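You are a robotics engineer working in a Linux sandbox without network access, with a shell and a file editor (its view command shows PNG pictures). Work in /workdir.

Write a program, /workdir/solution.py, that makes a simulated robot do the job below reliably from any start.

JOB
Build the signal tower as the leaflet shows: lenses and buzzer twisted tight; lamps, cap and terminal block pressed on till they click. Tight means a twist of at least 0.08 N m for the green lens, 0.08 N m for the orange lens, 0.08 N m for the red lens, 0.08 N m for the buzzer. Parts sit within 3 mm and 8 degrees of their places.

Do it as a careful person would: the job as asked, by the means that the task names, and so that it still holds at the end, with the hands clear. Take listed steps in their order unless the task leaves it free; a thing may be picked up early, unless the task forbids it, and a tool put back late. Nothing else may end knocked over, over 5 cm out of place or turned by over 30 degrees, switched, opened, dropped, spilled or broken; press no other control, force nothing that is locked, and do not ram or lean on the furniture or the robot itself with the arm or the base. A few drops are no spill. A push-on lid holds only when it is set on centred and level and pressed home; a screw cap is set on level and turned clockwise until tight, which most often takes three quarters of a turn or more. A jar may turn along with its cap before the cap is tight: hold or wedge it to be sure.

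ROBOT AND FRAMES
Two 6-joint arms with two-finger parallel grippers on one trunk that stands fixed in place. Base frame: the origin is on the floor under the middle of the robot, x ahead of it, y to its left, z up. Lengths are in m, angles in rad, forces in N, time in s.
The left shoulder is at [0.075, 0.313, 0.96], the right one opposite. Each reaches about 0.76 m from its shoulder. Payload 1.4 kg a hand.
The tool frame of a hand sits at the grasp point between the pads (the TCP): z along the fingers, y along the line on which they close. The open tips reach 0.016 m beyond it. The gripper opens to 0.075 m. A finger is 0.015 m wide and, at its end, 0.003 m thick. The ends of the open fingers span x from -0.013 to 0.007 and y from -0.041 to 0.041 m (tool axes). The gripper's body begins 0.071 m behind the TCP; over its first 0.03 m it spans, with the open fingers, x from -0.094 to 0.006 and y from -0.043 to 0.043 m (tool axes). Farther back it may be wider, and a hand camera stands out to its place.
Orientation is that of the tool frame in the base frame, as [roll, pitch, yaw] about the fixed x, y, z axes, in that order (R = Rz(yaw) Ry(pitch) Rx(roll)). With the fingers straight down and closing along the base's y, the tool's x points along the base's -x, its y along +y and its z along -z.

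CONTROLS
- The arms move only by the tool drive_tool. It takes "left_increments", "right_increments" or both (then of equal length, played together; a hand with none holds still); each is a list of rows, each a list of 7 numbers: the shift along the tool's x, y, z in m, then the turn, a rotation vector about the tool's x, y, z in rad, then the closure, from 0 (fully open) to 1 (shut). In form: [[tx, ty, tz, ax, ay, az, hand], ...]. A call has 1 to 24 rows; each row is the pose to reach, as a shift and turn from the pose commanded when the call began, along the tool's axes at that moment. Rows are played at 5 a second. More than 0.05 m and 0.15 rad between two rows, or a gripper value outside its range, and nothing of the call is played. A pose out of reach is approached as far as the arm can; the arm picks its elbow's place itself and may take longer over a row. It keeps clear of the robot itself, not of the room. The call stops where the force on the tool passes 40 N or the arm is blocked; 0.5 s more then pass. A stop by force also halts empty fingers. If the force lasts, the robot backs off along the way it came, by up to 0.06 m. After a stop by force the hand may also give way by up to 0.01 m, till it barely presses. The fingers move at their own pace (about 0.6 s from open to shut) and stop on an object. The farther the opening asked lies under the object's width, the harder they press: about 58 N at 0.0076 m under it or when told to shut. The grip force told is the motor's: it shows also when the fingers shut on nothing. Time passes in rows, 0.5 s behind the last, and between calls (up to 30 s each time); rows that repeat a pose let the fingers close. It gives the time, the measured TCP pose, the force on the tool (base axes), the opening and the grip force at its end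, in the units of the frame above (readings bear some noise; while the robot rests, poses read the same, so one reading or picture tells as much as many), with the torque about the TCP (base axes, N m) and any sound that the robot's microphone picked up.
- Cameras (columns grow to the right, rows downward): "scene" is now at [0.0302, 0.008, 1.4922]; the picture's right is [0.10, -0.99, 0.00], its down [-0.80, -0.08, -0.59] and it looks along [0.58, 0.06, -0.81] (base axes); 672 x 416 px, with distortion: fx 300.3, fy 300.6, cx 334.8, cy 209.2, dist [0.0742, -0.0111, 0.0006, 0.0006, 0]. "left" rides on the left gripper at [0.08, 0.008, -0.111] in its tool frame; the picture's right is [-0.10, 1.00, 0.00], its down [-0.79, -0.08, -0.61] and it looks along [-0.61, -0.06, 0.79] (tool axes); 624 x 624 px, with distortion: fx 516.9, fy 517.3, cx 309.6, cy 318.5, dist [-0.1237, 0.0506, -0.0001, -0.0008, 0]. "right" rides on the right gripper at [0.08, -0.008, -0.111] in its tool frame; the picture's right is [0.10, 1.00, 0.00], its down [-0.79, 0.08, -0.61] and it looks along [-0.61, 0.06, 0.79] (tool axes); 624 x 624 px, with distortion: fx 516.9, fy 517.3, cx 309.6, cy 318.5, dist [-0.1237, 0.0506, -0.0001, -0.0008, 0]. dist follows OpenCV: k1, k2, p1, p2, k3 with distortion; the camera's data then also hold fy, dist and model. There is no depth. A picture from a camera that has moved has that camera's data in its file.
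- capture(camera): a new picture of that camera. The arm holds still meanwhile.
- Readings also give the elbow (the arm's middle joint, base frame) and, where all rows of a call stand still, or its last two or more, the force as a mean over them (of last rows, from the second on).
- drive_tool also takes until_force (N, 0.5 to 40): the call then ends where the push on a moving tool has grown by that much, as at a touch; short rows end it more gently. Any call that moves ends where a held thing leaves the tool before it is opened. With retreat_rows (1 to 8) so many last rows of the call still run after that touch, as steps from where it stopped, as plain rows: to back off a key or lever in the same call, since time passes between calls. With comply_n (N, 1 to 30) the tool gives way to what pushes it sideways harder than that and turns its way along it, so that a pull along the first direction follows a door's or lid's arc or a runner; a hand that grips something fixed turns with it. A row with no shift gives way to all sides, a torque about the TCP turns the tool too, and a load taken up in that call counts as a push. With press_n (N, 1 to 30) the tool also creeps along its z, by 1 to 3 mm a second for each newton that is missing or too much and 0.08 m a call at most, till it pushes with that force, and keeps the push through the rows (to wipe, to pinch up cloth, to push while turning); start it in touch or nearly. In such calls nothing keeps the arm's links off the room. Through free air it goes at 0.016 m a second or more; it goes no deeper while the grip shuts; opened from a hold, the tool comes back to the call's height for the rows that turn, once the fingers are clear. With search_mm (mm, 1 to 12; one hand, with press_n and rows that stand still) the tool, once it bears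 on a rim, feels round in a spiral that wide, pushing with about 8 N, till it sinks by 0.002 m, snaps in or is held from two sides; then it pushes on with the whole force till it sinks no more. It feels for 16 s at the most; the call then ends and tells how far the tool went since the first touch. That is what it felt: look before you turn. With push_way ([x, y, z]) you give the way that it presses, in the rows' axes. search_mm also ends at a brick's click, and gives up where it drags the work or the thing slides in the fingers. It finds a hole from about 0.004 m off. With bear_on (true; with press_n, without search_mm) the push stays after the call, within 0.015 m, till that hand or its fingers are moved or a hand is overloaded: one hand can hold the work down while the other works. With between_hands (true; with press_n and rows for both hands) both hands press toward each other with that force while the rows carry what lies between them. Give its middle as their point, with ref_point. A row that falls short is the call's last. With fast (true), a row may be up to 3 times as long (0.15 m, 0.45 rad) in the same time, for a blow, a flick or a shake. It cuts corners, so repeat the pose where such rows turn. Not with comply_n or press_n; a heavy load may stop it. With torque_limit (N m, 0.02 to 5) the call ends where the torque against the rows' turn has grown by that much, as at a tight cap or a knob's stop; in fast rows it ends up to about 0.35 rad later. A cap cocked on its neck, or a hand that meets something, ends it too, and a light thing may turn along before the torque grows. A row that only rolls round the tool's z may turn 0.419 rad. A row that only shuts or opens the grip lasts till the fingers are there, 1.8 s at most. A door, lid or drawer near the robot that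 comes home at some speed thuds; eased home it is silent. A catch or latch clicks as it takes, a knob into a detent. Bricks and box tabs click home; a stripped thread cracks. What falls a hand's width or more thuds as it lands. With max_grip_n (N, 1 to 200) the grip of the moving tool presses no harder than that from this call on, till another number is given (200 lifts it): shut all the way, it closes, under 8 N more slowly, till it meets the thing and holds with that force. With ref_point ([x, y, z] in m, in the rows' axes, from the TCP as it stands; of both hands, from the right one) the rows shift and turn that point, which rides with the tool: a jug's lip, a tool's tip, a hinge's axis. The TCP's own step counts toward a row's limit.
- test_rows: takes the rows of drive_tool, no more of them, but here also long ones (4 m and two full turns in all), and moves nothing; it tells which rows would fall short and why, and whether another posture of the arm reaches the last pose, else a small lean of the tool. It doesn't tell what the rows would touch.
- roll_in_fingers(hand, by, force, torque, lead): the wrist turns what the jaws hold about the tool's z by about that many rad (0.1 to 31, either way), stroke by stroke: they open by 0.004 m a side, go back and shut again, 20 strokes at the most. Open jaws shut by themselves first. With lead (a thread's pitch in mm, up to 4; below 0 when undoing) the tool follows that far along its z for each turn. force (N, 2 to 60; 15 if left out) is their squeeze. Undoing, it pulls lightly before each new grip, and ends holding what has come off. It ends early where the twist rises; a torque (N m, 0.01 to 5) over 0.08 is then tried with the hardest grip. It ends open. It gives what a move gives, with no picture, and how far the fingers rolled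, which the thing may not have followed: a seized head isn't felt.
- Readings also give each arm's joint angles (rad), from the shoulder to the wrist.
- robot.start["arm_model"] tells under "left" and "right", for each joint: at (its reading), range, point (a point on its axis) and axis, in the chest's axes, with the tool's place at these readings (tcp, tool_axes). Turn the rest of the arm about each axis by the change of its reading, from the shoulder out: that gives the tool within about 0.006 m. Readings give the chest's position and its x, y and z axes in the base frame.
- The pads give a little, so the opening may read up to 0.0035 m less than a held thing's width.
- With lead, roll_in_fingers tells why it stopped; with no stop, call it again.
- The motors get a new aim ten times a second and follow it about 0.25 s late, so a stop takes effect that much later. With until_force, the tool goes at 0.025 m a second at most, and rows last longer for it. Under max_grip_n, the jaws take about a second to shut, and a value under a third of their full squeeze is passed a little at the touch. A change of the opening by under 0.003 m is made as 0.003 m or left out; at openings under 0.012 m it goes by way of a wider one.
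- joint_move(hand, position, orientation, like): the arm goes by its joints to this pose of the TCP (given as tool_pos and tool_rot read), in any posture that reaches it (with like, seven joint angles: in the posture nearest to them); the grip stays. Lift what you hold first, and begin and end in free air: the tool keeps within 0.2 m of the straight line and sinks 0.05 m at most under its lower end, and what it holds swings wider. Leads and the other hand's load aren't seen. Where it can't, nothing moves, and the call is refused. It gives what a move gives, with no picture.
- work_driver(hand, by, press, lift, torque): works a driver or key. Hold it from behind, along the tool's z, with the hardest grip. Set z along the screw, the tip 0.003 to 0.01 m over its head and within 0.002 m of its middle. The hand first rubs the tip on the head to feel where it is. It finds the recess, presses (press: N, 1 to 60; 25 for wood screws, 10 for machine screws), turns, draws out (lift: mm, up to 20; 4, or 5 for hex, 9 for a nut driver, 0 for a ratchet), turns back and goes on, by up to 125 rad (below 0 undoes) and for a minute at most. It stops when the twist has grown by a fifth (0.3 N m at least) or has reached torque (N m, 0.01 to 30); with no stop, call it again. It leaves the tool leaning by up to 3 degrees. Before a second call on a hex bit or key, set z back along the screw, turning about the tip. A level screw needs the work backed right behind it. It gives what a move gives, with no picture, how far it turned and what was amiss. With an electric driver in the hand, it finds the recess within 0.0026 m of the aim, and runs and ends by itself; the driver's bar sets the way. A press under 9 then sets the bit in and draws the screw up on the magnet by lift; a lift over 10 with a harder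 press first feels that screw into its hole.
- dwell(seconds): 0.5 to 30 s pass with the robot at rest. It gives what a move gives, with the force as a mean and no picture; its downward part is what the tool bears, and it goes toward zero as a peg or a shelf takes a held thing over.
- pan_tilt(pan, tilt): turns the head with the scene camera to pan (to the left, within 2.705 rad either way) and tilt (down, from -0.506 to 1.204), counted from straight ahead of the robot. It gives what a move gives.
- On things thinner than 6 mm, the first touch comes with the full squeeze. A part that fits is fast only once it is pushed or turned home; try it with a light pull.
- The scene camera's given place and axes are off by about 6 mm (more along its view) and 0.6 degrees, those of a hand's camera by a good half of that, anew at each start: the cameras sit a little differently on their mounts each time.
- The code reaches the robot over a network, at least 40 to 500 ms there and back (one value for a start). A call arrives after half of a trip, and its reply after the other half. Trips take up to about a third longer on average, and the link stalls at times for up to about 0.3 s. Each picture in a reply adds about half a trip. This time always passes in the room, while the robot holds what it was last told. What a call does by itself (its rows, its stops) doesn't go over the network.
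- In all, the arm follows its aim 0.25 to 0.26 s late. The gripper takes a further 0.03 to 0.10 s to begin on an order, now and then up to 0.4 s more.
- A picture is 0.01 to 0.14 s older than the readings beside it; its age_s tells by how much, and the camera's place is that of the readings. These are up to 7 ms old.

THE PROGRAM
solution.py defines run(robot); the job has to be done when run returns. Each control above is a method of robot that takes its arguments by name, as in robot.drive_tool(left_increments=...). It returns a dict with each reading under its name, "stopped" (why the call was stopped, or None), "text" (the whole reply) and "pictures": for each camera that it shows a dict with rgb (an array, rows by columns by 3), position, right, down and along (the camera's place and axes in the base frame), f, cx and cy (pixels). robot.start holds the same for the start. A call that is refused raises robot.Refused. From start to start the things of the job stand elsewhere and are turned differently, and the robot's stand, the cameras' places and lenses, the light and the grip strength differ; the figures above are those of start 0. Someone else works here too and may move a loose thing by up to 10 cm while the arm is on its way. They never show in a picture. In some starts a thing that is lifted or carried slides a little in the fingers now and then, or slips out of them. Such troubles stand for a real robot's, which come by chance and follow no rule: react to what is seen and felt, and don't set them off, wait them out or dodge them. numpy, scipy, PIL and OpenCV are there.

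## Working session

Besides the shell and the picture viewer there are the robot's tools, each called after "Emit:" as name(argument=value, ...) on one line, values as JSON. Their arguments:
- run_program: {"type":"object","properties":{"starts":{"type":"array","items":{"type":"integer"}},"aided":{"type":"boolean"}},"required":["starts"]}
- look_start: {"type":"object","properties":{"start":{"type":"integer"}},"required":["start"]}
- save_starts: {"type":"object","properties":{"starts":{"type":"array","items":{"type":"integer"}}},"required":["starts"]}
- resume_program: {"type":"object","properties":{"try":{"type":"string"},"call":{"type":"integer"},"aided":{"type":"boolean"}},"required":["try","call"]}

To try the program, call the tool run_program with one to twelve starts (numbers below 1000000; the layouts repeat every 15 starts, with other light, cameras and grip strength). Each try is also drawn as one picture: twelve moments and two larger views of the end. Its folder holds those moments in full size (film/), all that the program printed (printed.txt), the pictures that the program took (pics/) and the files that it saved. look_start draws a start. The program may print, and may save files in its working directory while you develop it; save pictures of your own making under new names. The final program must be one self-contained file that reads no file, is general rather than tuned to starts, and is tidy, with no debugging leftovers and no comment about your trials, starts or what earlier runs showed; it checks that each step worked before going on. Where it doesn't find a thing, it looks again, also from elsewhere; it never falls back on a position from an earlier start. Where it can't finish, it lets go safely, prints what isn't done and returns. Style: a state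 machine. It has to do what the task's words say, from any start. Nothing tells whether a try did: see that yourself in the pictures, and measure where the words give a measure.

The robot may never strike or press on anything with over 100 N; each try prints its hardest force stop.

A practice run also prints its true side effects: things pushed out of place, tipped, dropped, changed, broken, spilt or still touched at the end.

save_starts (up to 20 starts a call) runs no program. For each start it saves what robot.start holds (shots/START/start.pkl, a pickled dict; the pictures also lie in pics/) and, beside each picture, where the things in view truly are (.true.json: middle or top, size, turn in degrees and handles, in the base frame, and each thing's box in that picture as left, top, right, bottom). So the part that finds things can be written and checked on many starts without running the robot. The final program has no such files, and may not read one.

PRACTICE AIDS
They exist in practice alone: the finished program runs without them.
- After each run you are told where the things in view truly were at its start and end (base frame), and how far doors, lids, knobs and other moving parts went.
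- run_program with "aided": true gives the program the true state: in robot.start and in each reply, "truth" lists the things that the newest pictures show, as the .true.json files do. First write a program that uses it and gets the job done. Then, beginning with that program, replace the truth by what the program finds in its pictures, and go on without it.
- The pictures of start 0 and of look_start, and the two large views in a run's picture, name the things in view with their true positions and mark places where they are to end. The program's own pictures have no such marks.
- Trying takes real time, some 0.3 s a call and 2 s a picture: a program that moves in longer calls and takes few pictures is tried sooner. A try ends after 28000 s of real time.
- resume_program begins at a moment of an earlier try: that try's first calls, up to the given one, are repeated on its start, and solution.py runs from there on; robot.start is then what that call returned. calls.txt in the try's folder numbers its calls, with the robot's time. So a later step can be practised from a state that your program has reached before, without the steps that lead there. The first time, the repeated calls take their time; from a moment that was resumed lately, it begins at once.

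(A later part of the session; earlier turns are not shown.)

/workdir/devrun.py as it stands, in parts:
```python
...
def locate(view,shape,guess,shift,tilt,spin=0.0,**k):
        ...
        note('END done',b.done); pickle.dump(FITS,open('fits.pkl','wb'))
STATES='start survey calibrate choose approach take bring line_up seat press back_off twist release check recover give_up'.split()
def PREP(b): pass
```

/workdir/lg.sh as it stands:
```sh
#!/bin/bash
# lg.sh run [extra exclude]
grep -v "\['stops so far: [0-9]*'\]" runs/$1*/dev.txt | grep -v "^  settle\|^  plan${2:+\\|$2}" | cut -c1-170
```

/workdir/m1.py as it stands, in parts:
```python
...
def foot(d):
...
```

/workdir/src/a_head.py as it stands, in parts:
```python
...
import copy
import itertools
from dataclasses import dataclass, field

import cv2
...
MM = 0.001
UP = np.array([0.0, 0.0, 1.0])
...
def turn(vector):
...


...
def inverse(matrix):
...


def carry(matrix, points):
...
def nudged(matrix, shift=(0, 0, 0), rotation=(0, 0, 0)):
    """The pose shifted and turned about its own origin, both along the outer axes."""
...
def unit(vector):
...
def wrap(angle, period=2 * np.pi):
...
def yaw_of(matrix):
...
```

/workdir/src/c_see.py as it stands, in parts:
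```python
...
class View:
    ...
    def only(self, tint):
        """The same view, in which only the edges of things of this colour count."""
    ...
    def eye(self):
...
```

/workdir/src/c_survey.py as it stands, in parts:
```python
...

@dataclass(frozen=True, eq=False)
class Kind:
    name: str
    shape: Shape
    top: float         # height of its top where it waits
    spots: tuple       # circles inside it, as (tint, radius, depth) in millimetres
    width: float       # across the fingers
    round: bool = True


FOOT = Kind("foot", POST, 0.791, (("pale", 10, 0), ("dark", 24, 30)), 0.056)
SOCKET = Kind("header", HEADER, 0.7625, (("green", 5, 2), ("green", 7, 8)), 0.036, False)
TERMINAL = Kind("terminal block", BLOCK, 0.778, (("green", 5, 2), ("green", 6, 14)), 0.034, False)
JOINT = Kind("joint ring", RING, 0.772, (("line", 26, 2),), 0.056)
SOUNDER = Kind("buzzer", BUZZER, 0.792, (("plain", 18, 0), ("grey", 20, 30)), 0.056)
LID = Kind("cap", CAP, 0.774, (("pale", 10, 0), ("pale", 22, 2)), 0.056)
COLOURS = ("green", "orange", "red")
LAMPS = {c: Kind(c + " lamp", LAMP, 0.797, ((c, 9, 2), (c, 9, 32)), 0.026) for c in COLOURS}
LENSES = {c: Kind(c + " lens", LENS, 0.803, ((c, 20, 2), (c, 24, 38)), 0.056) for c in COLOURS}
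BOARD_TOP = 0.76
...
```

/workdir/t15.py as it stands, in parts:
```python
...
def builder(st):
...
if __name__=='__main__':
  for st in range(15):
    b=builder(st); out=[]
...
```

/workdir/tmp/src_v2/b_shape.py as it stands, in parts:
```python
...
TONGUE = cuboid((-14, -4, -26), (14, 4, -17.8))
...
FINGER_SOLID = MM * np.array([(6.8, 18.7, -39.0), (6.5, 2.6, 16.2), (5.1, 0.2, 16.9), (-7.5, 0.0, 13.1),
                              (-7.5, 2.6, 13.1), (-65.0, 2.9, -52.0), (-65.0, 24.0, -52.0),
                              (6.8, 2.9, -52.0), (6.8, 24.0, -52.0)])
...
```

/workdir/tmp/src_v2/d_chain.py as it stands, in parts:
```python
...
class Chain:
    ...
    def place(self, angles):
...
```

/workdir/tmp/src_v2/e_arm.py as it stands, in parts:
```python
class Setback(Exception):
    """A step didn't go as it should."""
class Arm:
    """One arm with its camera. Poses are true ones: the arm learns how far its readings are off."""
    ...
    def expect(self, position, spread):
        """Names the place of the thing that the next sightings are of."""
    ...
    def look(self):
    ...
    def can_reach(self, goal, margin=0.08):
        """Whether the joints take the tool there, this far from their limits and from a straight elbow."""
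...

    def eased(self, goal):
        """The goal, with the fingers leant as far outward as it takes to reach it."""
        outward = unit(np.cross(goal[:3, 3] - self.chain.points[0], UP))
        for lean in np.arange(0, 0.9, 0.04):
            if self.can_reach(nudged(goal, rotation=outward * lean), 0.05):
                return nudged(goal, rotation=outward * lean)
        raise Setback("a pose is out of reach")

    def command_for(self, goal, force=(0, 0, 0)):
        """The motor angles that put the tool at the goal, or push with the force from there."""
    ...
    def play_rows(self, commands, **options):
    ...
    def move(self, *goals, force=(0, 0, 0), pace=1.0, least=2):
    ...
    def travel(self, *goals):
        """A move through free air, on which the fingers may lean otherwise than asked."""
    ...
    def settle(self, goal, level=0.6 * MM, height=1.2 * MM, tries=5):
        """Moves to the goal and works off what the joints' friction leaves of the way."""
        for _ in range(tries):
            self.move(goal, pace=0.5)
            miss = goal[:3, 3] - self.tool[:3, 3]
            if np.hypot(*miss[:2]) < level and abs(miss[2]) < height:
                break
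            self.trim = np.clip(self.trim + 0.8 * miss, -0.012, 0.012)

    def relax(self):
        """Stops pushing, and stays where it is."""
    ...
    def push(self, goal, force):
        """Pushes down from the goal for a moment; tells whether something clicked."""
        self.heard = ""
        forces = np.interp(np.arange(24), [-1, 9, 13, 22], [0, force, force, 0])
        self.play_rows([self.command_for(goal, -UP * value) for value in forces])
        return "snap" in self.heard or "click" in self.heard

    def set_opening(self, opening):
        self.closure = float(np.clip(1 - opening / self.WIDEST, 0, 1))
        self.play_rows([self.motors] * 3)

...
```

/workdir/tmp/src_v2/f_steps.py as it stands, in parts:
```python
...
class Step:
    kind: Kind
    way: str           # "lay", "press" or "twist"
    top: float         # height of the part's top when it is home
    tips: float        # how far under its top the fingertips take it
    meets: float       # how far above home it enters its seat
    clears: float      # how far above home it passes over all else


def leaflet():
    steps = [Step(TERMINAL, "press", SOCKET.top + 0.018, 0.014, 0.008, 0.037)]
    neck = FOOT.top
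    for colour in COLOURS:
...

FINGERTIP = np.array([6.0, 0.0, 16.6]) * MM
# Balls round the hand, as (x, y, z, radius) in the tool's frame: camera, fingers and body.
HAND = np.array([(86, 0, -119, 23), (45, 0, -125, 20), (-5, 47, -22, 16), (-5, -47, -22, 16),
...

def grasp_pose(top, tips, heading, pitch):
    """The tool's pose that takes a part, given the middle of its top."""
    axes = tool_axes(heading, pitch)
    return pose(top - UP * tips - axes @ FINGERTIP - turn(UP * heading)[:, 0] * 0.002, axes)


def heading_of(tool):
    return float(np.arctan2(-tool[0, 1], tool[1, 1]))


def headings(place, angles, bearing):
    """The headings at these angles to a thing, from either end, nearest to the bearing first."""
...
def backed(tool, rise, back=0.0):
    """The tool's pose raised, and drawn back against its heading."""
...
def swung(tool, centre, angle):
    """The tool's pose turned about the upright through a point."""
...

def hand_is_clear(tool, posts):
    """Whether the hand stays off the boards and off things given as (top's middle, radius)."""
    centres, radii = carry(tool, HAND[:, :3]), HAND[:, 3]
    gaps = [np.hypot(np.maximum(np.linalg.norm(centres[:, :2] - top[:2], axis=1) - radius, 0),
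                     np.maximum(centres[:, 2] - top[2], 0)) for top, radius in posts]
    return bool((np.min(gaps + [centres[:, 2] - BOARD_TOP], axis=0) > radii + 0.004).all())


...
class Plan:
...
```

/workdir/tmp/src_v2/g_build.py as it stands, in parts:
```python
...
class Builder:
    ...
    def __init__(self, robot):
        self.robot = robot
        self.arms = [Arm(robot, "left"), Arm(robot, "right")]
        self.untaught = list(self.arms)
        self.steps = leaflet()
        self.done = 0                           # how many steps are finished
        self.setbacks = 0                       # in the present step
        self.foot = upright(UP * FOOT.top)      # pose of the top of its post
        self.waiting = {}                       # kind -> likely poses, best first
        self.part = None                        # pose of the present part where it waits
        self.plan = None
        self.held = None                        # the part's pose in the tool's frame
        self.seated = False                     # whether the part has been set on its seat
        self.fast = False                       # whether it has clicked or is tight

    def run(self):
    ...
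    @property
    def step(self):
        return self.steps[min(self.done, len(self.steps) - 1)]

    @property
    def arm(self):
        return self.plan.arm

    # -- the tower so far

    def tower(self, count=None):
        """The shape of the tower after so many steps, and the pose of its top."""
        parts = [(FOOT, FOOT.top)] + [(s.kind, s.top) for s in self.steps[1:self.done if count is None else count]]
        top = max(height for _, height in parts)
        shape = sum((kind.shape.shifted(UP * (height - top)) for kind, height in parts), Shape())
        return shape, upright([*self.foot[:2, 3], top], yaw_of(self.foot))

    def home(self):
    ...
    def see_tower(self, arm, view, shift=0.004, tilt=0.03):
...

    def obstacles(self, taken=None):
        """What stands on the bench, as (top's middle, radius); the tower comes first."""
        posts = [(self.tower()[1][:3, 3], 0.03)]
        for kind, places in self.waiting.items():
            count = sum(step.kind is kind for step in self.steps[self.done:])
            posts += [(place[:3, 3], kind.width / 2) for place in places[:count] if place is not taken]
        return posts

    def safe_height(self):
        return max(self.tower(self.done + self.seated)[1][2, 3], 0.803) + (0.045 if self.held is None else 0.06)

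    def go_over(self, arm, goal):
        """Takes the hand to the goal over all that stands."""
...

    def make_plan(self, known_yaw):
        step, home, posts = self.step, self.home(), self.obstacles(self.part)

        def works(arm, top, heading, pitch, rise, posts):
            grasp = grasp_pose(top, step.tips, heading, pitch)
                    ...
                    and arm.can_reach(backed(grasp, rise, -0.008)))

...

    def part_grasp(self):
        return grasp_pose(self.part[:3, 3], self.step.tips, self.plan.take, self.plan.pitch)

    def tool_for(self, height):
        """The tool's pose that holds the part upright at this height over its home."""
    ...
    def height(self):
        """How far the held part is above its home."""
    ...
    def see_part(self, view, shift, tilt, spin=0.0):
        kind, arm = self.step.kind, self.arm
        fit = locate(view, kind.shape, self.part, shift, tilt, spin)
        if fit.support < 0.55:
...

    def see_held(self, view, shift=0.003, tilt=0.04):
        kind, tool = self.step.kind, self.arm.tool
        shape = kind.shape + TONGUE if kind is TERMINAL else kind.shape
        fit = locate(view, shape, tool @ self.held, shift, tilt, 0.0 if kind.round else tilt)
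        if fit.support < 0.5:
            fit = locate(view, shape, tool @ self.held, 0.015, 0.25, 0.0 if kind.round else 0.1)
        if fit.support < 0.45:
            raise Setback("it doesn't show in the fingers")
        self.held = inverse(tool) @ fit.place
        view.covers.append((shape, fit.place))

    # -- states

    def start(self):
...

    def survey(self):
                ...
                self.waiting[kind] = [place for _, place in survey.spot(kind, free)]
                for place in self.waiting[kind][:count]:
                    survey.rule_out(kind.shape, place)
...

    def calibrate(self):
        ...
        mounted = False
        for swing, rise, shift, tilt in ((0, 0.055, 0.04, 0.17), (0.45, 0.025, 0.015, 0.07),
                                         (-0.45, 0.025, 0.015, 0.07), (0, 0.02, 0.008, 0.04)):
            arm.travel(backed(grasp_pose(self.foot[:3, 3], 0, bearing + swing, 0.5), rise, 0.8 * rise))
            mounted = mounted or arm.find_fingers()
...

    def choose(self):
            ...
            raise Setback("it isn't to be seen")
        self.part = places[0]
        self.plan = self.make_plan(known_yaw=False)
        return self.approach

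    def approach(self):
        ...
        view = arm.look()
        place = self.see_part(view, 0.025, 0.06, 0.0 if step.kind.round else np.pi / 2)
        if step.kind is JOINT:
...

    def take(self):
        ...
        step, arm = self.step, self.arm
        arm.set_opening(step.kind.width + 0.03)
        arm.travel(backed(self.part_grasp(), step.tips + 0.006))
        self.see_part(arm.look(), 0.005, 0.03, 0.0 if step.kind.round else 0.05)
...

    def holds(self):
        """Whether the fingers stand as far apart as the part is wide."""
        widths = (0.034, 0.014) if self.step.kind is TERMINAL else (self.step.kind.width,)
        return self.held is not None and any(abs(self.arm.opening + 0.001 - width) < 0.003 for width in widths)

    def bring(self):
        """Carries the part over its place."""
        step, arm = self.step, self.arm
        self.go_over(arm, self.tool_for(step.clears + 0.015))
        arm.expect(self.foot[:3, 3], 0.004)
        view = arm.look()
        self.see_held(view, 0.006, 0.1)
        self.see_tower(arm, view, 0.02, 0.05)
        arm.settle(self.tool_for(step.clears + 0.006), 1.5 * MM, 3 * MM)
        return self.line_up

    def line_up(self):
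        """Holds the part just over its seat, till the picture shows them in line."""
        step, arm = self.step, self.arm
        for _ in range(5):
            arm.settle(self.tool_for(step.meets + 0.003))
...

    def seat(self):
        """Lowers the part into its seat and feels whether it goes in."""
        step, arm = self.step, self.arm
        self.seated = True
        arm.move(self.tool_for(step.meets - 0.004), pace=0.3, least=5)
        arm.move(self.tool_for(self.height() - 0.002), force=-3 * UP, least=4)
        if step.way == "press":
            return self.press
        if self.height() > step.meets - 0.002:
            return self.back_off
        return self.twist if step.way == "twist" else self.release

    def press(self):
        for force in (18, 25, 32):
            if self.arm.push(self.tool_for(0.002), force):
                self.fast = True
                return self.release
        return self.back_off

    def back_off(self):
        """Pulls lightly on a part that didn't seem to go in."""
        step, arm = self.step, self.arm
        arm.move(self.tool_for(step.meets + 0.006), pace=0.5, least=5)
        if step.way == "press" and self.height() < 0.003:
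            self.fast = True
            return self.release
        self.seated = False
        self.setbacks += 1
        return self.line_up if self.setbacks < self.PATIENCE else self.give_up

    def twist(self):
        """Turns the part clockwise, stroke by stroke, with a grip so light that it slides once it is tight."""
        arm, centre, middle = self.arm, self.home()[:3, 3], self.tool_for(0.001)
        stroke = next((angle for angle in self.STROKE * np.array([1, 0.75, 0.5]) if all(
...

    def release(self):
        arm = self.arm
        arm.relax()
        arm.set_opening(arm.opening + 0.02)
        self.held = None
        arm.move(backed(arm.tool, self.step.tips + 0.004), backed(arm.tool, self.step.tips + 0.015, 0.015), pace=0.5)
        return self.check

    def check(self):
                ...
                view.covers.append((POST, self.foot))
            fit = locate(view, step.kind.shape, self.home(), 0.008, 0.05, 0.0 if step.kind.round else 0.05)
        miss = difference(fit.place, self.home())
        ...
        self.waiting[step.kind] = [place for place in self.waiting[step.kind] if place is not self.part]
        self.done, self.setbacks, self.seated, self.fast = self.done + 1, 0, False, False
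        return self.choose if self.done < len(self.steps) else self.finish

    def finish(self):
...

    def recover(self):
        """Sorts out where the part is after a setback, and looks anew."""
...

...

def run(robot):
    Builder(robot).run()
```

View /workdir/tmp/a.png

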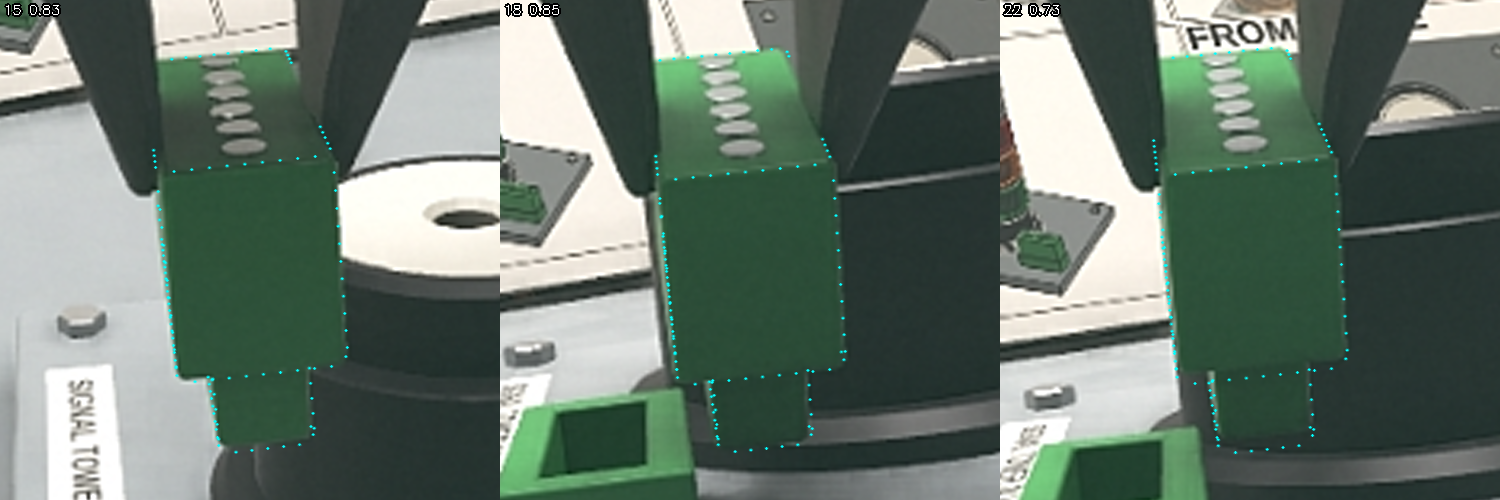

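```bash
cd /workdir && ./lg.sh 012_start0 | grep -v "  fit" | head -70 | cut -c1-150
```

```text
## start 0 terminal block call 0
## survey 0 terminal block call 4
## calibrate 0 terminal block call 6
## choose 0 terminal block call 30
## approach 0 terminal block call 30
## take 0 terminal block call 35
## bring 0 terminal block call 43
## line_up 0 terminal block call 49
lined [0.3 -0.4 -2.7|0.4 0.1 0.4]
## seat 0 terminal block call 54
    hover [-0.3 0.4 10.7|-0.4 -0.1 -0.4] F [-1.4, -0.9, -0.7] Tz -0.01 w 0.0335 29.3
    down [-0.2 0.8 6.9|-0.3 -0.2 -0.3] F [1.2, 0.7, 1.2] Tz -0.06 w 0.0335 28.7
    down [-0.2 0.7 6.6|0.1 -0.0 -0.2] F [-2.5, -2.9, 1.3] Tz 0.01 w 0.0335 28.4
    down seen [-0.1 0.2 6.8|-0.1 0.1 0.2] F [-2.5, -2.9, 1.3] Tz 0.01 w 0.0335 28.4
    F4 [-0.4 -0.9 1.0|-0.5 0.3 0.1] F [2.1, 0.9, 3.7] Tz 0 w 0.0335 28.1
    F8 [-0.6 -1.9 -0.6|-0.7 0.3 -0.2] F [-1.3, -1.6, 6.9] Tz 0.02 w 0.0335 28.9
    F12 [-1.0 -2.7 -2.4|-1.0 0.5 -0.2] F [-2.5, -1.3, 12.0] Tz -0.01 w 0.0335 28.4
  !! 61 drive_tool ['heard: snap', 'stops so far: 1', 'stopped in row 5 (right hand): the arm was blocked; the commanded pose is now the measured one'
   setback the right arm stopped: stopped in row 5 (right hand): the arm was blocked; the commanded pose is now the measured one
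## choose 1 joint ring call 66
## approach 1 joint ring call 66
## take 1 joint ring call 69
  !! 76 drive_tool ['stops so far: 1', 'stopped in row 3 (right hand): the held thing left the tool; the commanded pose is now the measured one']
## recover 1 joint ring call 76
## survey 1 joint ring call 78
## bring 1 joint ring call 80
## line_up 1 joint ring call 85
lined [0.7 0.9 1.4|0.3 -0.2 0.2]
lined [-0.3 -0.2 -3.4|-0.0 0.2 0.2]
## seat 1 joint ring call 93
    hover [0.3 0.2 14.4|0.0 -0.2 -0.2] F [-0.5, -1.3, -0.1] Tz 0.03 w 0.0544 15.2
    down [-0.5 0.6 8.8|0.0 -0.2 -0.2] F [0.4, 0.4, 0.0] Tz 0 w 0.0544 15.5
    down [0.2 1.1 5.5|0.2 -0.4 -0.2] F [-0.2, 0.2, 0.8] Tz 0 w 0.0544 16
    down seen [0.1 0.9 5.6|-0.1 -0.1 -0.3] F [-0.2, 0.2, 0.8] Tz 0 w 0.0544 16
## choose 2 green lamp call 101
## approach 2 green lamp call 101
## take 2 green lamp call 103
## bring 2 green lamp call 113
## line_up 2 green lamp call 119
lined [0.4 0.4 -3.4|-0.5 -0.2 -0.3]
## seat 2 green lamp call 122
    hover [-0.4 -0.4 12.4|0.5 0.2 0.3] F [2.3, -0.2, -0.2] Tz -0.06 w 0.0248 28
    down [-0.1 -1.1 8.6|0.3 -0.1 0.3] F [-0.1, 0.0, -0.1] Tz -0.02 w 0.0248 28
    down [0.6 -0.4 6.6|0.6 -0.5 0.2] F [2.0, -1.5, 1.9] Tz 0.03 w 0.0248 27.8
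    down seen [0.2 -0.8 6.7|0.6 -0.4 0.2] F [2.0, -1.5, 1.9] Tz 0.03 w 0.0248 27.8
    F4 [-0.0 -0.9 5.7|0.6 -0.1 0.3] F [3.1, -1.1, 3.7] Tz -0.02 w 0.0248 28
    F8 [-0.7 -0.7 4.2|0.6 -0.0 0.1] F [-0.8, 0.1, 6.7] Tz 0.05 w 0.0248 27.7
    F12 [-0.9 -0.6 1.5|0.7 0.1 0.1] F [-1.6, 0.2, 10.6] Tz -0.05 w 0.0248 28.1
  !! 129 drive_tool ['heard: snap', 'stops so far: 1']
    F16 [-1.3 -0.4 -3.8|0.8 0.4 0.1] F [0.7, -0.2, 13.8] Tz 0 w 0.0248 27.7
    pressed seen [1.4 -1.1 -2.9|1.0 1.0 0.1] F [0.7, -0.2, 13.8] Tz 0 w 0.0248 27.7
    unloaded [3.0 -1.5 0.6|0.3 -0.8 0.3] F [2.2, -1.0, 1.0] Tz 0.03 w 0.0248 27.6
    unloaded seen [0.4 -0.6 0.4|0.4 -0.6 0.2] F [2.2, -1.0, 1.0] Tz 0.03 w 0.0248 27.6
## choose 3 green lens call 137
## approach 3 green lens call 137
## take 3 green lens call 140
## bring 3 green lens call 148
## line_up 3 green lens call 152
lined [0.7 -0.6 -3.2|-0.2 -0.2 -0.0]
lined [-0.5 -0.1 -3.0|-0.2 -0.2 -0.0]
## seat 3 green lens call 158
    hover [0.5 0.1 9.0|0.2 0.2 0.0] F [-2.5, 0.5, 1.0] Tz 0.01 w 0.0554 15.4
    down [0.9 -0.5 1.9|0.2 0.4 -0.0] F [-0.8, 0.4, 0.2] Tz 0.01 w 0.0554 15.2
    down [0.8 -0.7 1.8|0.1 0.3 -0.1] F [0.3, -0.3, 1.2] Tz -0.03 w 0.0554 15.3
    down seen [1.4 -0.5 1.6|0.4 0.9 -0.1] F [0.3, -0.3, 1.2] Tz -0.03 w 0.0554 15.3
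    F4 [0.5 -0.6 0.8|0.1 0.2 -0.1] F [1.0, -0.9, 3.6] Tz -0.04 w 0.0554 14.7
    F8 [0.3 -0.2 -0.4|0.3 0.2 -0.1] F [0.1, -0.2, 9.0] Tz 0.01 w 0.0554 14.6
    pushed seen [1.4 -0.6 -0.1|0.7 1.3 -0.0] F [0.1, -0.2, 9.0] Tz 0.01 w 0.0554 14.6
    stroke [1.1 -1.1 0.7|-0.1 -0.1 0.5]
    stroke [1.1 -1.0 0.6|-0.0 -0.2 -22.4] F [1.2, -1.5, 3.9] Tz 0.01 w 0.0554 14
```

```bash
cd /workdir && cat > ed.py <<'E'
def sub(f,a,b):
    f='/workdir/src/'+f if '/' not in f else f
    s=open(f).read(); assert s.count(a)==1,(f,s.count(a),a); open(f,'w').write(s.replace(a,b))
def between(f,a,b,new):
    f='/workdir/src/'+f if '/' not in f else f
    s=open(f).read(); i=s.index(a); j=s.index(b,i+1) if b else len(s); open(f,'w').write(s[:i]+new+s[j:])
E
python3 - <<'E'
from ed import *
sub('c_survey.py','''    round: bool = True

''','''    round: bool = True

    @property
    def colour(self):
        return self.spots[0][0] if self.spots[0][0] in COLOURS else None


COLOURS = ("green", "orange", "red")''')
sub('c_survey.py','''COLOURS = ("green", "orange", "red")
LAMPS''','LAMPS')
between('f_steps.py','# Balls round the hand','def grasp_pose','''# Balls round the camera and the gripper's body, as (x, y, z, radius) in the tool's frame.
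BODY = np.array([(86, 0, -119, 23), (45, 0, -125, 20), (-20, 25, -85, 30), (-20, -25, -85, 30),
                 (-70, 25, -90, 30), (-70, -25, -90, 30), (-44, 0, -140, 42), (-44, 0, -210, 48)]) * MM


''')
between('f_steps.py','def hand_is_clear','@dataclass\nclass Plan','''def hand_is_clear(tool, opening, posts):
    """Whether the hand stays off the boards and off things given as (top's middle, radius)."""
    finger = np.linspace(FINGER_SOLID, FINGER_SOLID[:, None], 8).reshape(-1, 3) + [0, opening / 2, 0]
    centres = carry(tool, np.vstack([BODY[:, :3], finger, finger * [1, -1, 1]]))
    radii = np.r_[BODY[:, 3], np.zeros(2 * len(finger))] + 0.004
    return bool((centres[:, 2] - radii > BOARD_TOP)[:len(BODY)].all()) and all(
        (np.hypot(np.maximum(np.linalg.norm(centres[:, :2] - top[:2], axis=1) - radius, 0),
                  np.maximum(centres[:, 2] - top[2], 0)) > radii).all() for top, radius in posts)


''')
sub('e_arm.py','''        self.play_rows([self.command_for(goal, -UP * value) for value in forces])
''','''        with suppress(Setback):
            self.play_rows([self.command_for(goal, -UP * value) for value in forces])
''')
sub('e_arm.py','''    def set_opening(''','''    def feel_about(self, goal, radius):
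        """Rubs round the goal in a widening spiral under a light push."""
        angles = np.linspace(0, 8 * np.pi, 48)
        radii = np.interp(np.arange(48), [0, 38, 47], [0, radius, 0])
        self.play_rows([self.command_for(nudged(goal, turn(UP * angle)[:, 0] * away), -3 * UP)
                        for angle, away in zip(angles, radii)])

    def set_opening(''')
sub('a_head.py','import itertools\n','import itertools\nfrom contextlib import suppress\n')

between('g_build.py','    def make_plan','    def part_grasp','''    def fits_at_home(self, arm, tool, margin):
        """Whether the arm can work at the tower with this pose, with so much reach to spare."""
        step = self.step
        return (hand_is_clear(tool, step.width_for(tool, self.home()) + 0.012, self.obstacles(self.part)[step.kind.round:])
                and arm.reaches_over(tool, step.clears + 0.015, margin))

    def make_plan(self, known_yaw):
        """The most upright way of holding the part that works both where it is and at its home."""
        step, home, posts = self.step, self.home(), self.obstacles(self.part)

        def put_works(arm, heading, pitch, margin):
            return self.fits_at_home(arm, grasp_pose(home[:3, 3], step.tips, heading, pitch), margin)

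        def take_works(arm, heading, pitch, margin):
            tool = grasp_pose(self.part[:3, 3], step.tips, heading, pitch)
            return (hand_is_clear(tool, step.width_for(tool, self.part) + 0.024, posts)
                    and arm.reaches_over(tool, step.tips + 0.01, margin))

        plans = []
        for margin, arm in itertools.product((0.025, 0.008), self.arms):
            if plans and arm is self.arms[0]:
                break
            from_part, from_home = arm.chain.bearing(self.part[:3, 3]), arm.chain.bearing(home[:3, 3])
            takes, puts = (base + SWINGS for base in (from_part, from_home))
            groups = [(takes, puts, 0.0)]
            if known_yaw and step.kind is TERMINAL:
                groups = [(headings(self.part, [side], from_part), headings(home, [side], from_home), penalty)
                          for side, penalty in ((np.pi / 2, 0.0), (0, 0.15))]
            elif known_yaw:
                groups = [(headings(self.part, (np.pi / 2, 0, 0.3, -0.3, 0.6, -0.6), from_part), puts, 0.0)]
            for takes, puts, penalty in groups:
                for pitch in np.arange(0.35, 0.9, 0.05):
                    put = next((h for h in puts if put_works(arm, h, pitch, margin)), None)
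                    take = None if put is None else next((h for h in takes if take_works(arm, h, pitch, margin)), None)
                    if take is not None:
                        cost = pitch + penalty + 0.2 * (abs(take - from_part) + abs(put - from_home) + abs(from_part))
                        plans.append((cost, Plan(arm, pitch, take, put)))
                        break
        if not plans:
            raise Setback("no arm reaches both it and its place")
        return min(plans, key=lambda item: item[0])[1]

    def find_put(self):
        """Chooses the heading at the tower for the part as it is held; tells whether there is one."""
        bearing = self.arm.chain.bearing(self.home()[:3, 3])
        choices = bearing + SWINGS if self.step.kind.round else self.plan.put + np.array([0, np.pi])
        for margin, self.plan.put in itertools.product((0.02, 0.0), choices):
            if self.fits_at_home(self.arm, self.tool_for(0), margin):
                return True
        return False

''')
sub('f_steps.py','''passes over all else
''','''passes over all else

    def width_for(self, tool, place):
        """How wide the part at this place is between the fingers of this tool."""
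        return self.kind.width if self.kind.round or abs(tool[:3, 1] @ place[:3, 0]) > 0.7 else 0.014
''')
sub('f_steps.py','FINGERTIP =','SWINGS = np.array([0, 0.25, -0.25, 0.5, -0.5])      # headings to try, from the arm\'s bearing\nFINGERTIP =')
sub('e_arm.py','''    def eased(''','''    def reaches_over(self, tool, rise, margin):
        """Whether it reaches the pose and the way up from it, also if they lie farther off by the margin."""
        outward = unit((tool[:3, 3] - self.chain.points[0]) * [1, 1, 0])
        return all(self.can_reach(nudged(tool, UP * up + outward * margin)) for up in (0, rise))

    def eased(''')
G='g_build.py'
sub(G,'fit = locate(view, kind.shape, self.part, shift, tilt, spin)','fit = locate(view.only(kind.colour), kind.shape, self.part, shift, tilt, spin)')
between(G,'    def see_held','    # -- states','''    def see_held(self, view, shift=0.003, tilt=0.04):
        kind, tool = self.step.kind, self.arm.tool
        shape, part = kind.shape + TONGUE if kind is TERMINAL else kind.shape, view.only(kind.colour)
        fits = [locate(part, shape, tool @ self.held, *reach, 0.0 if kind.round else 0.04)
                for reach in ((shift, tilt), (0.016, 0.3))]
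        fits = [fit for fit in fits if abs(carry(inverse(tool), fit.place[:3, 3])[1]) < 0.003]
        fit = max(fits, key=lambda fit: fit.score * (1.1 if fit is fits[0] else 1), default=None)
        if fit is None or fit.support < 0.45:
            raise Setback("it doesn't show in the fingers")
        self.held = inverse(tool) @ fit.place
        view.covers.append((shape, fit.place))

''')
between(G,'        for swing, rise, shift, tilt in','            arm.travel(backed(grasp','''        for swing, rise, shift, tilt in ((0, 0.055, 0.04, 0.17), (0.45, 0.025, 0.03, 0.12),
                                         (-0.45, 0.025, 0.03, 0.12), (0, 0.02, 0.015, 0.06)):
''')
sub(G,'''        self.part = places[0]
        self.plan = self.make_plan(known_yaw=False)
        return self.approach
''','''        for self.part in places[:-1]:
            with suppress(Setback):
                self.plan = self.make_plan(known_yaw=False)
                return self.approach
        self.part = places[-1]
        self.plan = self.make_plan(known_yaw=False)
        return self.approach
''')
sub(G,'self.see_part(view, 0.025, 0.06,','self.see_part(view, 0.035, 0.08,')
sub(G,'''        arm.set_opening(step.kind.width + 0.03)
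''','''        arm.set_opening(step.width_for(self.part_grasp(), self.part) + 0.024)
''')
between(G,'    def holds','    def line_up','''    def holds(self):
        """Whether the fingers stand as far apart as the part is wide."""
        return abs(self.arm.opening + 0.001 - self.step.width_for(np.eye(4), self.held)) < 0.003

    def bring(self):
        """Carries the part over its place."""
        step, arm = self.step, self.arm
        if not self.find_put():
            return self.put_back
        self.go_over(arm, self.tool_for(step.clears + 0.018))
        arm.expect(self.foot[:3, 3], 0.004)
        view = arm.look()
        self.see_held(view)
        self.see_tower(arm, view, 0.02, 0.05)
        if not self.find_put():
            return self.put_back
        arm.settle(self.tool_for(step.clears + 0.006), 1.5 * MM, 3 * MM)
        return self.line_up

''')
between(G,'    def seat','    def twist','''    def seat(self):
        """Lowers the part into its seat and feels whether it goes in."""
        step, arm = self.step, self.arm
        self.seated = True
        arm.move(self.tool_for(step.meets - 0.004), pace=0.3, least=5)
        arm.move(self.tool_for(self.height() - 0.002), force=-3 * UP, least=4)
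        if self.tries and self.height() > step.meets - 0.003:
            arm.feel_about(self.tool_for(self.height()), 0.004 + 0.001 * self.tries)
        if step.way == "press":
            return self.press
        if self.height() > step.meets - 0.002:
            return self.back_off
        return self.twist if step.way == "twist" else self.release

    def press(self):
        self.fast = self.arm.push(self.tool_for(0.002), min(19 + 5 * self.tries, 32))
        return self.release if self.fast else self.back_off

    def back_off(self):
        """Pulls lightly on a part that didn't seem to go in."""
        step, arm = self.step, self.arm
        arm.relax()
        arm.move(self.tool_for(step.meets + 0.008), pace=0.5, least=5)
        view = arm.look()
        self.see_held(view)
        self.see_tower(arm, view)
        if step.way != "lay" and self.height() < 0.003:
            self.fast = step.way == "press"
            return self.release if self.fast else self.twist
        self.seated, self.tries = False, self.tries + 1
        return self.line_up if self.tries < 5 else self.give_up

''')
sub(G,'arm.set_opening(arm.opening + 0.02)','arm.set_opening(arm.opening + (0.02 if self.step.kind.round else 0.012))')
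sub(G,'fit = locate(view, step.kind.shape, self.home(), 0.008','fit = locate(view.only(step.kind.colour), step.kind.shape, self.home(), 0.008')
sub(G,'self.done, self.setbacks, self.seated, self.fast = self.done + 1, 0, False, False','self.done += 1\n        self.setbacks, self.tries, self.seated, self.fast = 0, 0, False, False')
sub(G,'''# in the present step
''','''# in the present step
        self.tries = 0                          # at seating the present part
''')
between(G,'    def recover','def run(robot)','''    def put_back(self):
        """Sets the held part down where it was taken."""
        self.set_down()
        raise Setback("its place is out of reach as it is held")

    def set_down(self):
        arm = self.arm
        goal = self.part @ inverse(self.held)
        swing = wrap(self.plan.take - heading_of(goal))
        goal = swung(goal, self.part[:3, 3], swing if self.step.kind.round else 0.0)
        self.go_over(arm, backed(goal, 0.02))
        arm.settle(backed(goal, 0.011))
        arm.move(goal, force=-2 * UP, pace=0.3, least=5)
        self.seated = False
        self.let_go()

    def recover(self):
        """Sorts out where the part is after a setback, and looks anew."""
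        if self.held is not None and not self.holds():
            self.held = None
            self.arm.set_opening(Arm.WIDEST)
        if self.seated:
            return self.give_up if self.held is None else self.back_off
        if self.held is None:
            self.finish()
        else:
            self.go_over(self.arm, backed(self.part_grasp(), 0.07, 0.03))
        return self.survey

    def give_up(self):
        if self.held is not None and self.seated:
            self.let_go()
        elif self.held is not None:
            self.set_down()
        return self.finish


''')
sub(G,'''    def release(self):
        arm = self.arm
''','''    def release(self):
        self.let_go()
        return self.check

    def let_go(self):
        arm = self.arm
''')
sub(G,''', pace=0.5)
        return self.check

    def check''',''', pace=0.5)

    def check''')
sub('/workdir/devrun.py','back_off twist','back_off put_back twist')
E
python3 mk.py devrun.py && sed -i 's/for st in range(15):/for st in map(int,sys.argv[1:]):/' t15.py && (time python3 t15.py 0 1 2 3 4 5 6 7 > tmp/o1 & python3 t15.py 8 9 10 11 12 13 14 > tmp/o2; wait) ; cat tmp/o1 tmp/o2
```

```text
 0 L0.80 R0.60 L0.35 L0.60 L0.40 L0.35 L0.35 R0.70 L0.40 L0.65 R0.75 R0.75 R0.80
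 1 R0.55 R0.65 L0.35 L0.35 R0.65 L0.35 L0.35 R0.70 L0.35 L0.40 R0.75 R0.75 R0.80
 2 R0.55 R0.45 L0.35 L0.35 R0.50 L0.35 L0.35 R0.50 L0.40 L0.40 R0.55 R0.60 R0.65
 3  XXX  R0.55 L0.50 L0.55 R0.55 L0.55   ?   R0.60 L0.60 L0.65 R0.65 R0.65   ?  
 4  XXX  L0.35 L0.35 L0.35 R0.50 L0.35 L0.35 R0.55 L0.35 L0.35 R0.60 R0.60 R0.65
 5 L0.35 L0.35 L0.35 L0.35 L0.35 L0.35 L0.35 L0.40 L0.35 L0.50 L0.35 L0.35 L0.65
 6 R0.55 R0.45 L0.40 L0.40 R0.50 L0.40 L0.45 R0.50 L0.45 L0.50 R0.55 R0.60 R0.60
 7 R0.35 R0.45 L0.40 L0.50 R0.50 L0.40 L0.45 R0.55 L0.45 L0.50 R0.60 R0.60 R0.65
 8 R0.35 R0.35 L0.35 L0.35 R0.35 L0.35 L0.35 R0.40 L0.35 L0.35 R0.45 R0.45 R0.50
 9 R0.35 R0.35 L0.50 L0.50 R0.35 R0.40 L0.55 R0.40 L0.55 L0.60 R0.45 R0.45 R0.50
10 R0.55 L0.35 L0.35 L0.35 L0.35 L0.35 L0.35 L0.50 L0.35 L0.35 L0.35 L0.35 R0.75
11 R0.70 L0.55 L0.45 L0.50 L0.45 L0.50 L0.50 R0.80 L0.55 L0.55 R0.85 L0.75 R0.80
12 R0.55 R0.50 L0.35 L0.45 R0.55 L0.35 L0.35 R0.55 L0.35 L0.65 R0.60 R0.65 R0.65
13  XXX  R0.60 L0.50 L0.55 R0.65 L0.55 L0.60 R0.70 L0.60 L0.65 R0.75 R0.75 R0.80
14 L0.35 L0.35 L0.35 L0.35 L0.35 L0.35 L0.35 L0.60 L0.35 L0.35 L0.45 L0.35 R0.85
real	2m11.329s
user	2m8.815s
sys	0m0.524s
```

```bash
cd /workdir && cat > t21.py <<'E'
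from t15 import *
for st in (3,4,13):
    b=builder(st); b.part=b.waiting[TERMINAL][0]; step=b.step; home=b.home(); posts=b.obstacles(b.part)
    print(st,'foot',b.foot[:2,3],np.degrees(yaw_of(b.foot)).round(),'home',home[:2,3],'part',b.part[:2,3],np.degrees(yaw_of(b.part)).round())
    for arm in b.arms:
        fh=arm.chain.bearing(home[:3,3]); fp=arm.chain.bearing(b.part[:3,3])
        for side in (np.pi/2,0):
            for nm,pl,h in (('put',home,headings(home,[side],fh)[0]),('take',b.part,headings(b.part,[side],fp)[0])):
                o=''
                for p in np.arange(0.1,0.9,0.05):
                    t=grasp_pose(pl[:3,3],step.tips,h,p); w=step.width_for(t,pl)
                    o+='.cr#'[(not hand_is_clear(t,w+(0.012 if nm=='put' else 0.024),posts))+2*(not arm.reaches_over(t,0.05 if nm=='put' else .024,0.008))]
                print('  ',arm.side[0],'%.1f'%side,nm.ljust(4),'%5.0f'%np.degrees(h),'%5.0f'%np.degrees(h-(fh if nm=='put' else fp)),o)
E
python3 t21.py
```

```text
3 foot [0.56 0.01] -5.0 home [ 0.6  -0.03] part [ 0.4  -0.32] -66.0
   l 1.6 put    -95   -64 rr##############
   l 1.6 take    24    86 rrrrrrrrrrrrrrrr
   l 0.0 put     -5    26 rrrrrrrrrr##cccc
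   l 0.0 take   -66    -4 rrrrrrrrrrrrrrrr
   r 1.6 put     85    58 #########rrrrrrr
   r 1.6 take    24    28 ................
   r 0.0 put     -5   -32 rrrrrrrrrr#ccccc
   r 0.0 take   -66   -62 ................
4 foot [0.42 0.14] 67.0 home [0.47 0.18] part [ 0.38 -0.18] -107.0
   l 1.6 put    -23    -6 ..cccccccccccccc
   l 1.6 take   -17    39 rrrrrrrr........
   l 0.0 put     67    84 ..........cccccc
   l 0.0 take  -107   -51 rrrrrrrrrr......
   r 1.6 put    -23   -72 rr##############
   r 1.6 take   -17   -37 ................
   r 0.0 put     67    18 rrrrrrrrrr##cccc
   r 0.0 take    73    53 ................
13 foot [0.57 0.03] 36.0 home [0.63 0.03] part [ 0.43 -0.23] -113.0
   l 1.6 put    -54   -29 rr###########ccc
   l 1.6 take   -23    32 rrrrrrrrrrrrr...
   l 0.0 put     36    61 rrrrrrrrrr######
   l 0.0 take  -113   -58 rrrrrrrrrrrrrrrr
   r 1.6 put    -54   -84 rr##############
   r 1.6 take   -23   -34 ................
   r 0.0 put     36     6 rrrrrrrrrr####cc
   r 0.0 take    67    56 ................
```

```bash
cd /workdir && cat > t21.py <<'E'
from t15 import *
b=builder(3); b.part=b.waiting[TERMINAL][0]; step=b.step; home=b.home()
def gap(tool,opening):
    finger = np.linspace(FINGER_SOLID, FINGER_SOLID[:, None], 16).reshape(-1, 3) + [0, opening / 2, 0]
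    P=np.vstack([BODY[:, :3], finger, finger * [1, -1, 1]])
    c = carry(tool, P)
    radii = np.r_[BODY[:, 3], np.zeros(2 * len(finger))]
    g=np.min([np.hypot(np.maximum(np.linalg.norm(c[:, :2] - b.foot[:2,3], axis=1) - r, 0), np.maximum(c[:, 2] - t, 0)) for r,t in((.0235,.791),(.028,.78))],0)-radii
    return '%5.1f'%(g.min()*1e3)+'b'*int(g.argmin()<len(BODY))
for rel in (0,90,180,270):
    for ex in(0.012,0.004):
        o=[]
        for p in np.arange(0.3,0.9,0.1):
            t=grasp_pose(home[:3,3],step.tips,yaw_of(home)+np.radians(rel),p); o.append(gap(t,step.width_for(t,home)+ex))
        print(rel,ex,*o)
E
python3 t21.py
```

```text
0 0.012  18.5  15.5  12.1   8.5   4.9   1.4   0.0
0 0.004  19.7  16.5  13.0   9.5   6.1   2.8   0.3
90 0.012   4.7   6.8   8.0   9.4  10.9  12.2  13.1
90 0.004   7.1   9.6  10.9  12.1  13.5  14.9  15.8
180 0.012  12.7  15.9  18.2  20.0  21.7  23.1  24.3
180 0.004  14.3  17.4  19.7  21.6  23.3  24.8  25.9
270 0.012   6.9   4.7   2.5   0.3   0.0   0.0   0.0
270 0.004   9.4   7.1   4.7   2.3   0.2   0.0   0.0
```

```bash
cd /workdir && python3 - <<'E'
from ed import *
G='g_build.py'
sub('f_steps.py','def hand_is_clear(tool, opening, posts):','def hand_is_clear(tool, opening, posts, gap):')
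sub('f_steps.py','np.zeros(2 * len(finger))] + 0.004','np.zeros(2 * len(finger))] + gap')
sub('f_steps.py','FINGERTIP =','MARGINS = ((0.025, 0.004), (0.008, 0.004), (0.006, 0.001))      # spare reach and clearance, best first\nFINGERTIP =')
between(G,'    def obstacles','    def safe_height','''    def obstacles(self):
        """The other waiting parts, and the tower, each as a list of (top's middle, radius)."""
        parts = [(place[:3, 3], kind.width / 2) for kind, places in self.waiting.items()
                 for place in places[:self.needed(kind)] if place is not self.part]
        top = self.tower()[1][:3, 3]
        return parts, [(top, 0.0235), (top - UP * 0.011, 0.028)]

''')
sub(G,'''    # -- the tower so far
''','''    def needed(self, kind):
        return sum(step.kind is kind for step in self.steps[self.done:])

    # -- the tower so far
''')
s=open('src/'+G).read()
s=s.replace('''            count = sum(step.kind is kind for step in self.steps[self.done:])
            if count:
''','''            if self.needed(kind):
''').replace('for place in self.waiting[kind][:count]:','for place in self.waiting[kind][:self.needed(kind)]:').replace('''        count = sum(step.kind is kind for step in self.steps[self.done:])
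        places = sorted(self.waiting[kind][:count],''','''        places = sorted(self.waiting[kind][:self.needed(kind)],''')
open('src/'+G,'w').write(s)
between(G,'    def fits_at_home','    def part_grasp','''    def can_put(self, arm, tool, margins):
        step, (parts, tower) = self.step, self.obstacles()
        opening = step.width_for(tool, self.home()) + step.release
        return (hand_is_clear(tool, opening, parts if step.kind.round else parts + tower, margins[1])
                and arm.reaches_over(tool, step.clears + 0.015, margins[0]))

    def can_take(self, arm, tool, margins):
        step, (parts, tower) = self.step, self.obstacles()
        return (hand_is_clear(tool, step.width_for(tool, self.part) + 0.024, parts + tower, margins[1])
                and arm.reaches_over(tool, step.tips + 0.01, margins[0]))

    def plans(self, arm, margins, known_yaw):
        """The arm's ways of holding the part that work both where it is and at its home, with their costs."""
        step, part, home = self.step, self.part, self.home()
        from_part, from_home = arm.chain.bearing(part[:3, 3]), arm.chain.bearing(home[:3, 3])
        groups = [(from_part + SWINGS, from_home + SWINGS, 0.0)]
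        if known_yaw and step.kind is TERMINAL:
            groups = [(headings(part, [side], from_part), headings(home, [side], from_home), penalty)
                      for side, penalty in ((np.pi / 2, 0.0), (0, 0.15))]
        elif known_yaw:
            groups = [(headings(part, (np.pi / 2, 0, 0.3, -0.3, 0.6, -0.6), from_part), from_home + SWINGS, 0.0)]
        for takes, puts, penalty in groups:
            for pitch in np.arange(0.35, 0.9, 0.05):
                pairs = ((take, put) for put in itertools.islice(
                    (h for h in puts if self.can_put(arm, grasp_pose(home[:3, 3], step.tips, h, pitch), margins)), 1)
                    for take in takes if self.can_take(arm, grasp_pose(part[:3, 3], step.tips, take, pitch), margins))
                for take, put in itertools.islice(pairs, 1):
                    swing = abs(take - from_part) + abs(put - from_home) + abs(from_part)
                    yield pitch + penalty + 0.2 * swing, Plan(arm, pitch, take, put)
                    break
                else:
                    continue
                break

    def make_plan(self, known_yaw):
        for margins in MARGINS:
            plans = [plan for arm in self.arms for plan in self.plans(arm, margins, known_yaw)]
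            if plans:
                return min(plans, key=lambda item: item[0])[1]
        raise Setback("no arm reaches both it and its place")

    def find_put(self):
        """Chooses the heading at the tower for the part as it is held; tells whether there is one."""
        bearing = self.arm.chain.bearing(self.home()[:3, 3])
        choices = bearing + SWINGS if self.step.kind.round else self.plan.put + np.array([0, np.pi])
        for margins, self.plan.put in itertools.product((*MARGINS, (-0.004, -0.002)), choices):
            if self.can_put(self.arm, self.tool_for(0), margins):
                return True
        return False

''')
between(G,'                pairs = ((take','    def make_plan','''                put = first(h for h in puts if self.can_put(arm, step.grasp(home, h, pitch), margins))
                take = None if put is None else first(
                    h for h in takes if self.can_take(arm, step.grasp(part, h, pitch), margins))
                if take is not None:
                    swing = abs(take - from_part) + abs(put - from_home) + abs(from_part)
                    yield pitch + penalty + 0.2 * swing, Plan(arm, pitch, take, put)
                    break

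''')
sub('f_steps.py','''    def width_for''','''    @property
    def release(self):
        """How much wider the fingers open to let it go."""
        return 0.02 if self.kind.round else 0.009

    def grasp(self, place, heading, pitch):
        return grasp_pose(place[:3, 3], self.tips, heading, pitch)

    def width_for''')
sub('f_steps.py','def heading_of','''def first(choices):
    return next(choices, None)


def heading_of''')
sub(G,'(0.02 if self.step.kind.round else 0.012))','self.step.release)')
sub(G,'grasp_pose(self.part[:3, 3], self.step.tips, self.plan.take, self.plan.pitch)','self.step.grasp(self.part, self.plan.take, self.plan.pitch)')
E
python3 mk.py devrun.py && (python3 t15.py 3 4 > tmp/o1 & python3 t15.py 13 0 > tmp/o2; wait) ; cat tmp/o1 tmp/o2
```

```text
 3 R0.70 R0.55 L0.50 L0.55 R0.55 L0.55   ?   R0.60 L0.60 L0.65 R0.65 R0.65   ?  
 4 L0.70 L0.35 L0.35 L0.35 R0.50 L0.35 L0.35 R0.55 L0.35 L0.35 R0.60 R0.60 R0.65
13 R0.80 R0.60 L0.50 L0.55 R0.65 L0.55 L0.60 R0.70 L0.60 L0.65 R0.75 R0.75 R0.80
 0 L0.80 R0.60 L0.35 L0.60 L0.40 L0.35 L0.35 R0.70 L0.40 L0.65 R0.75 R0.75 R0.80
```

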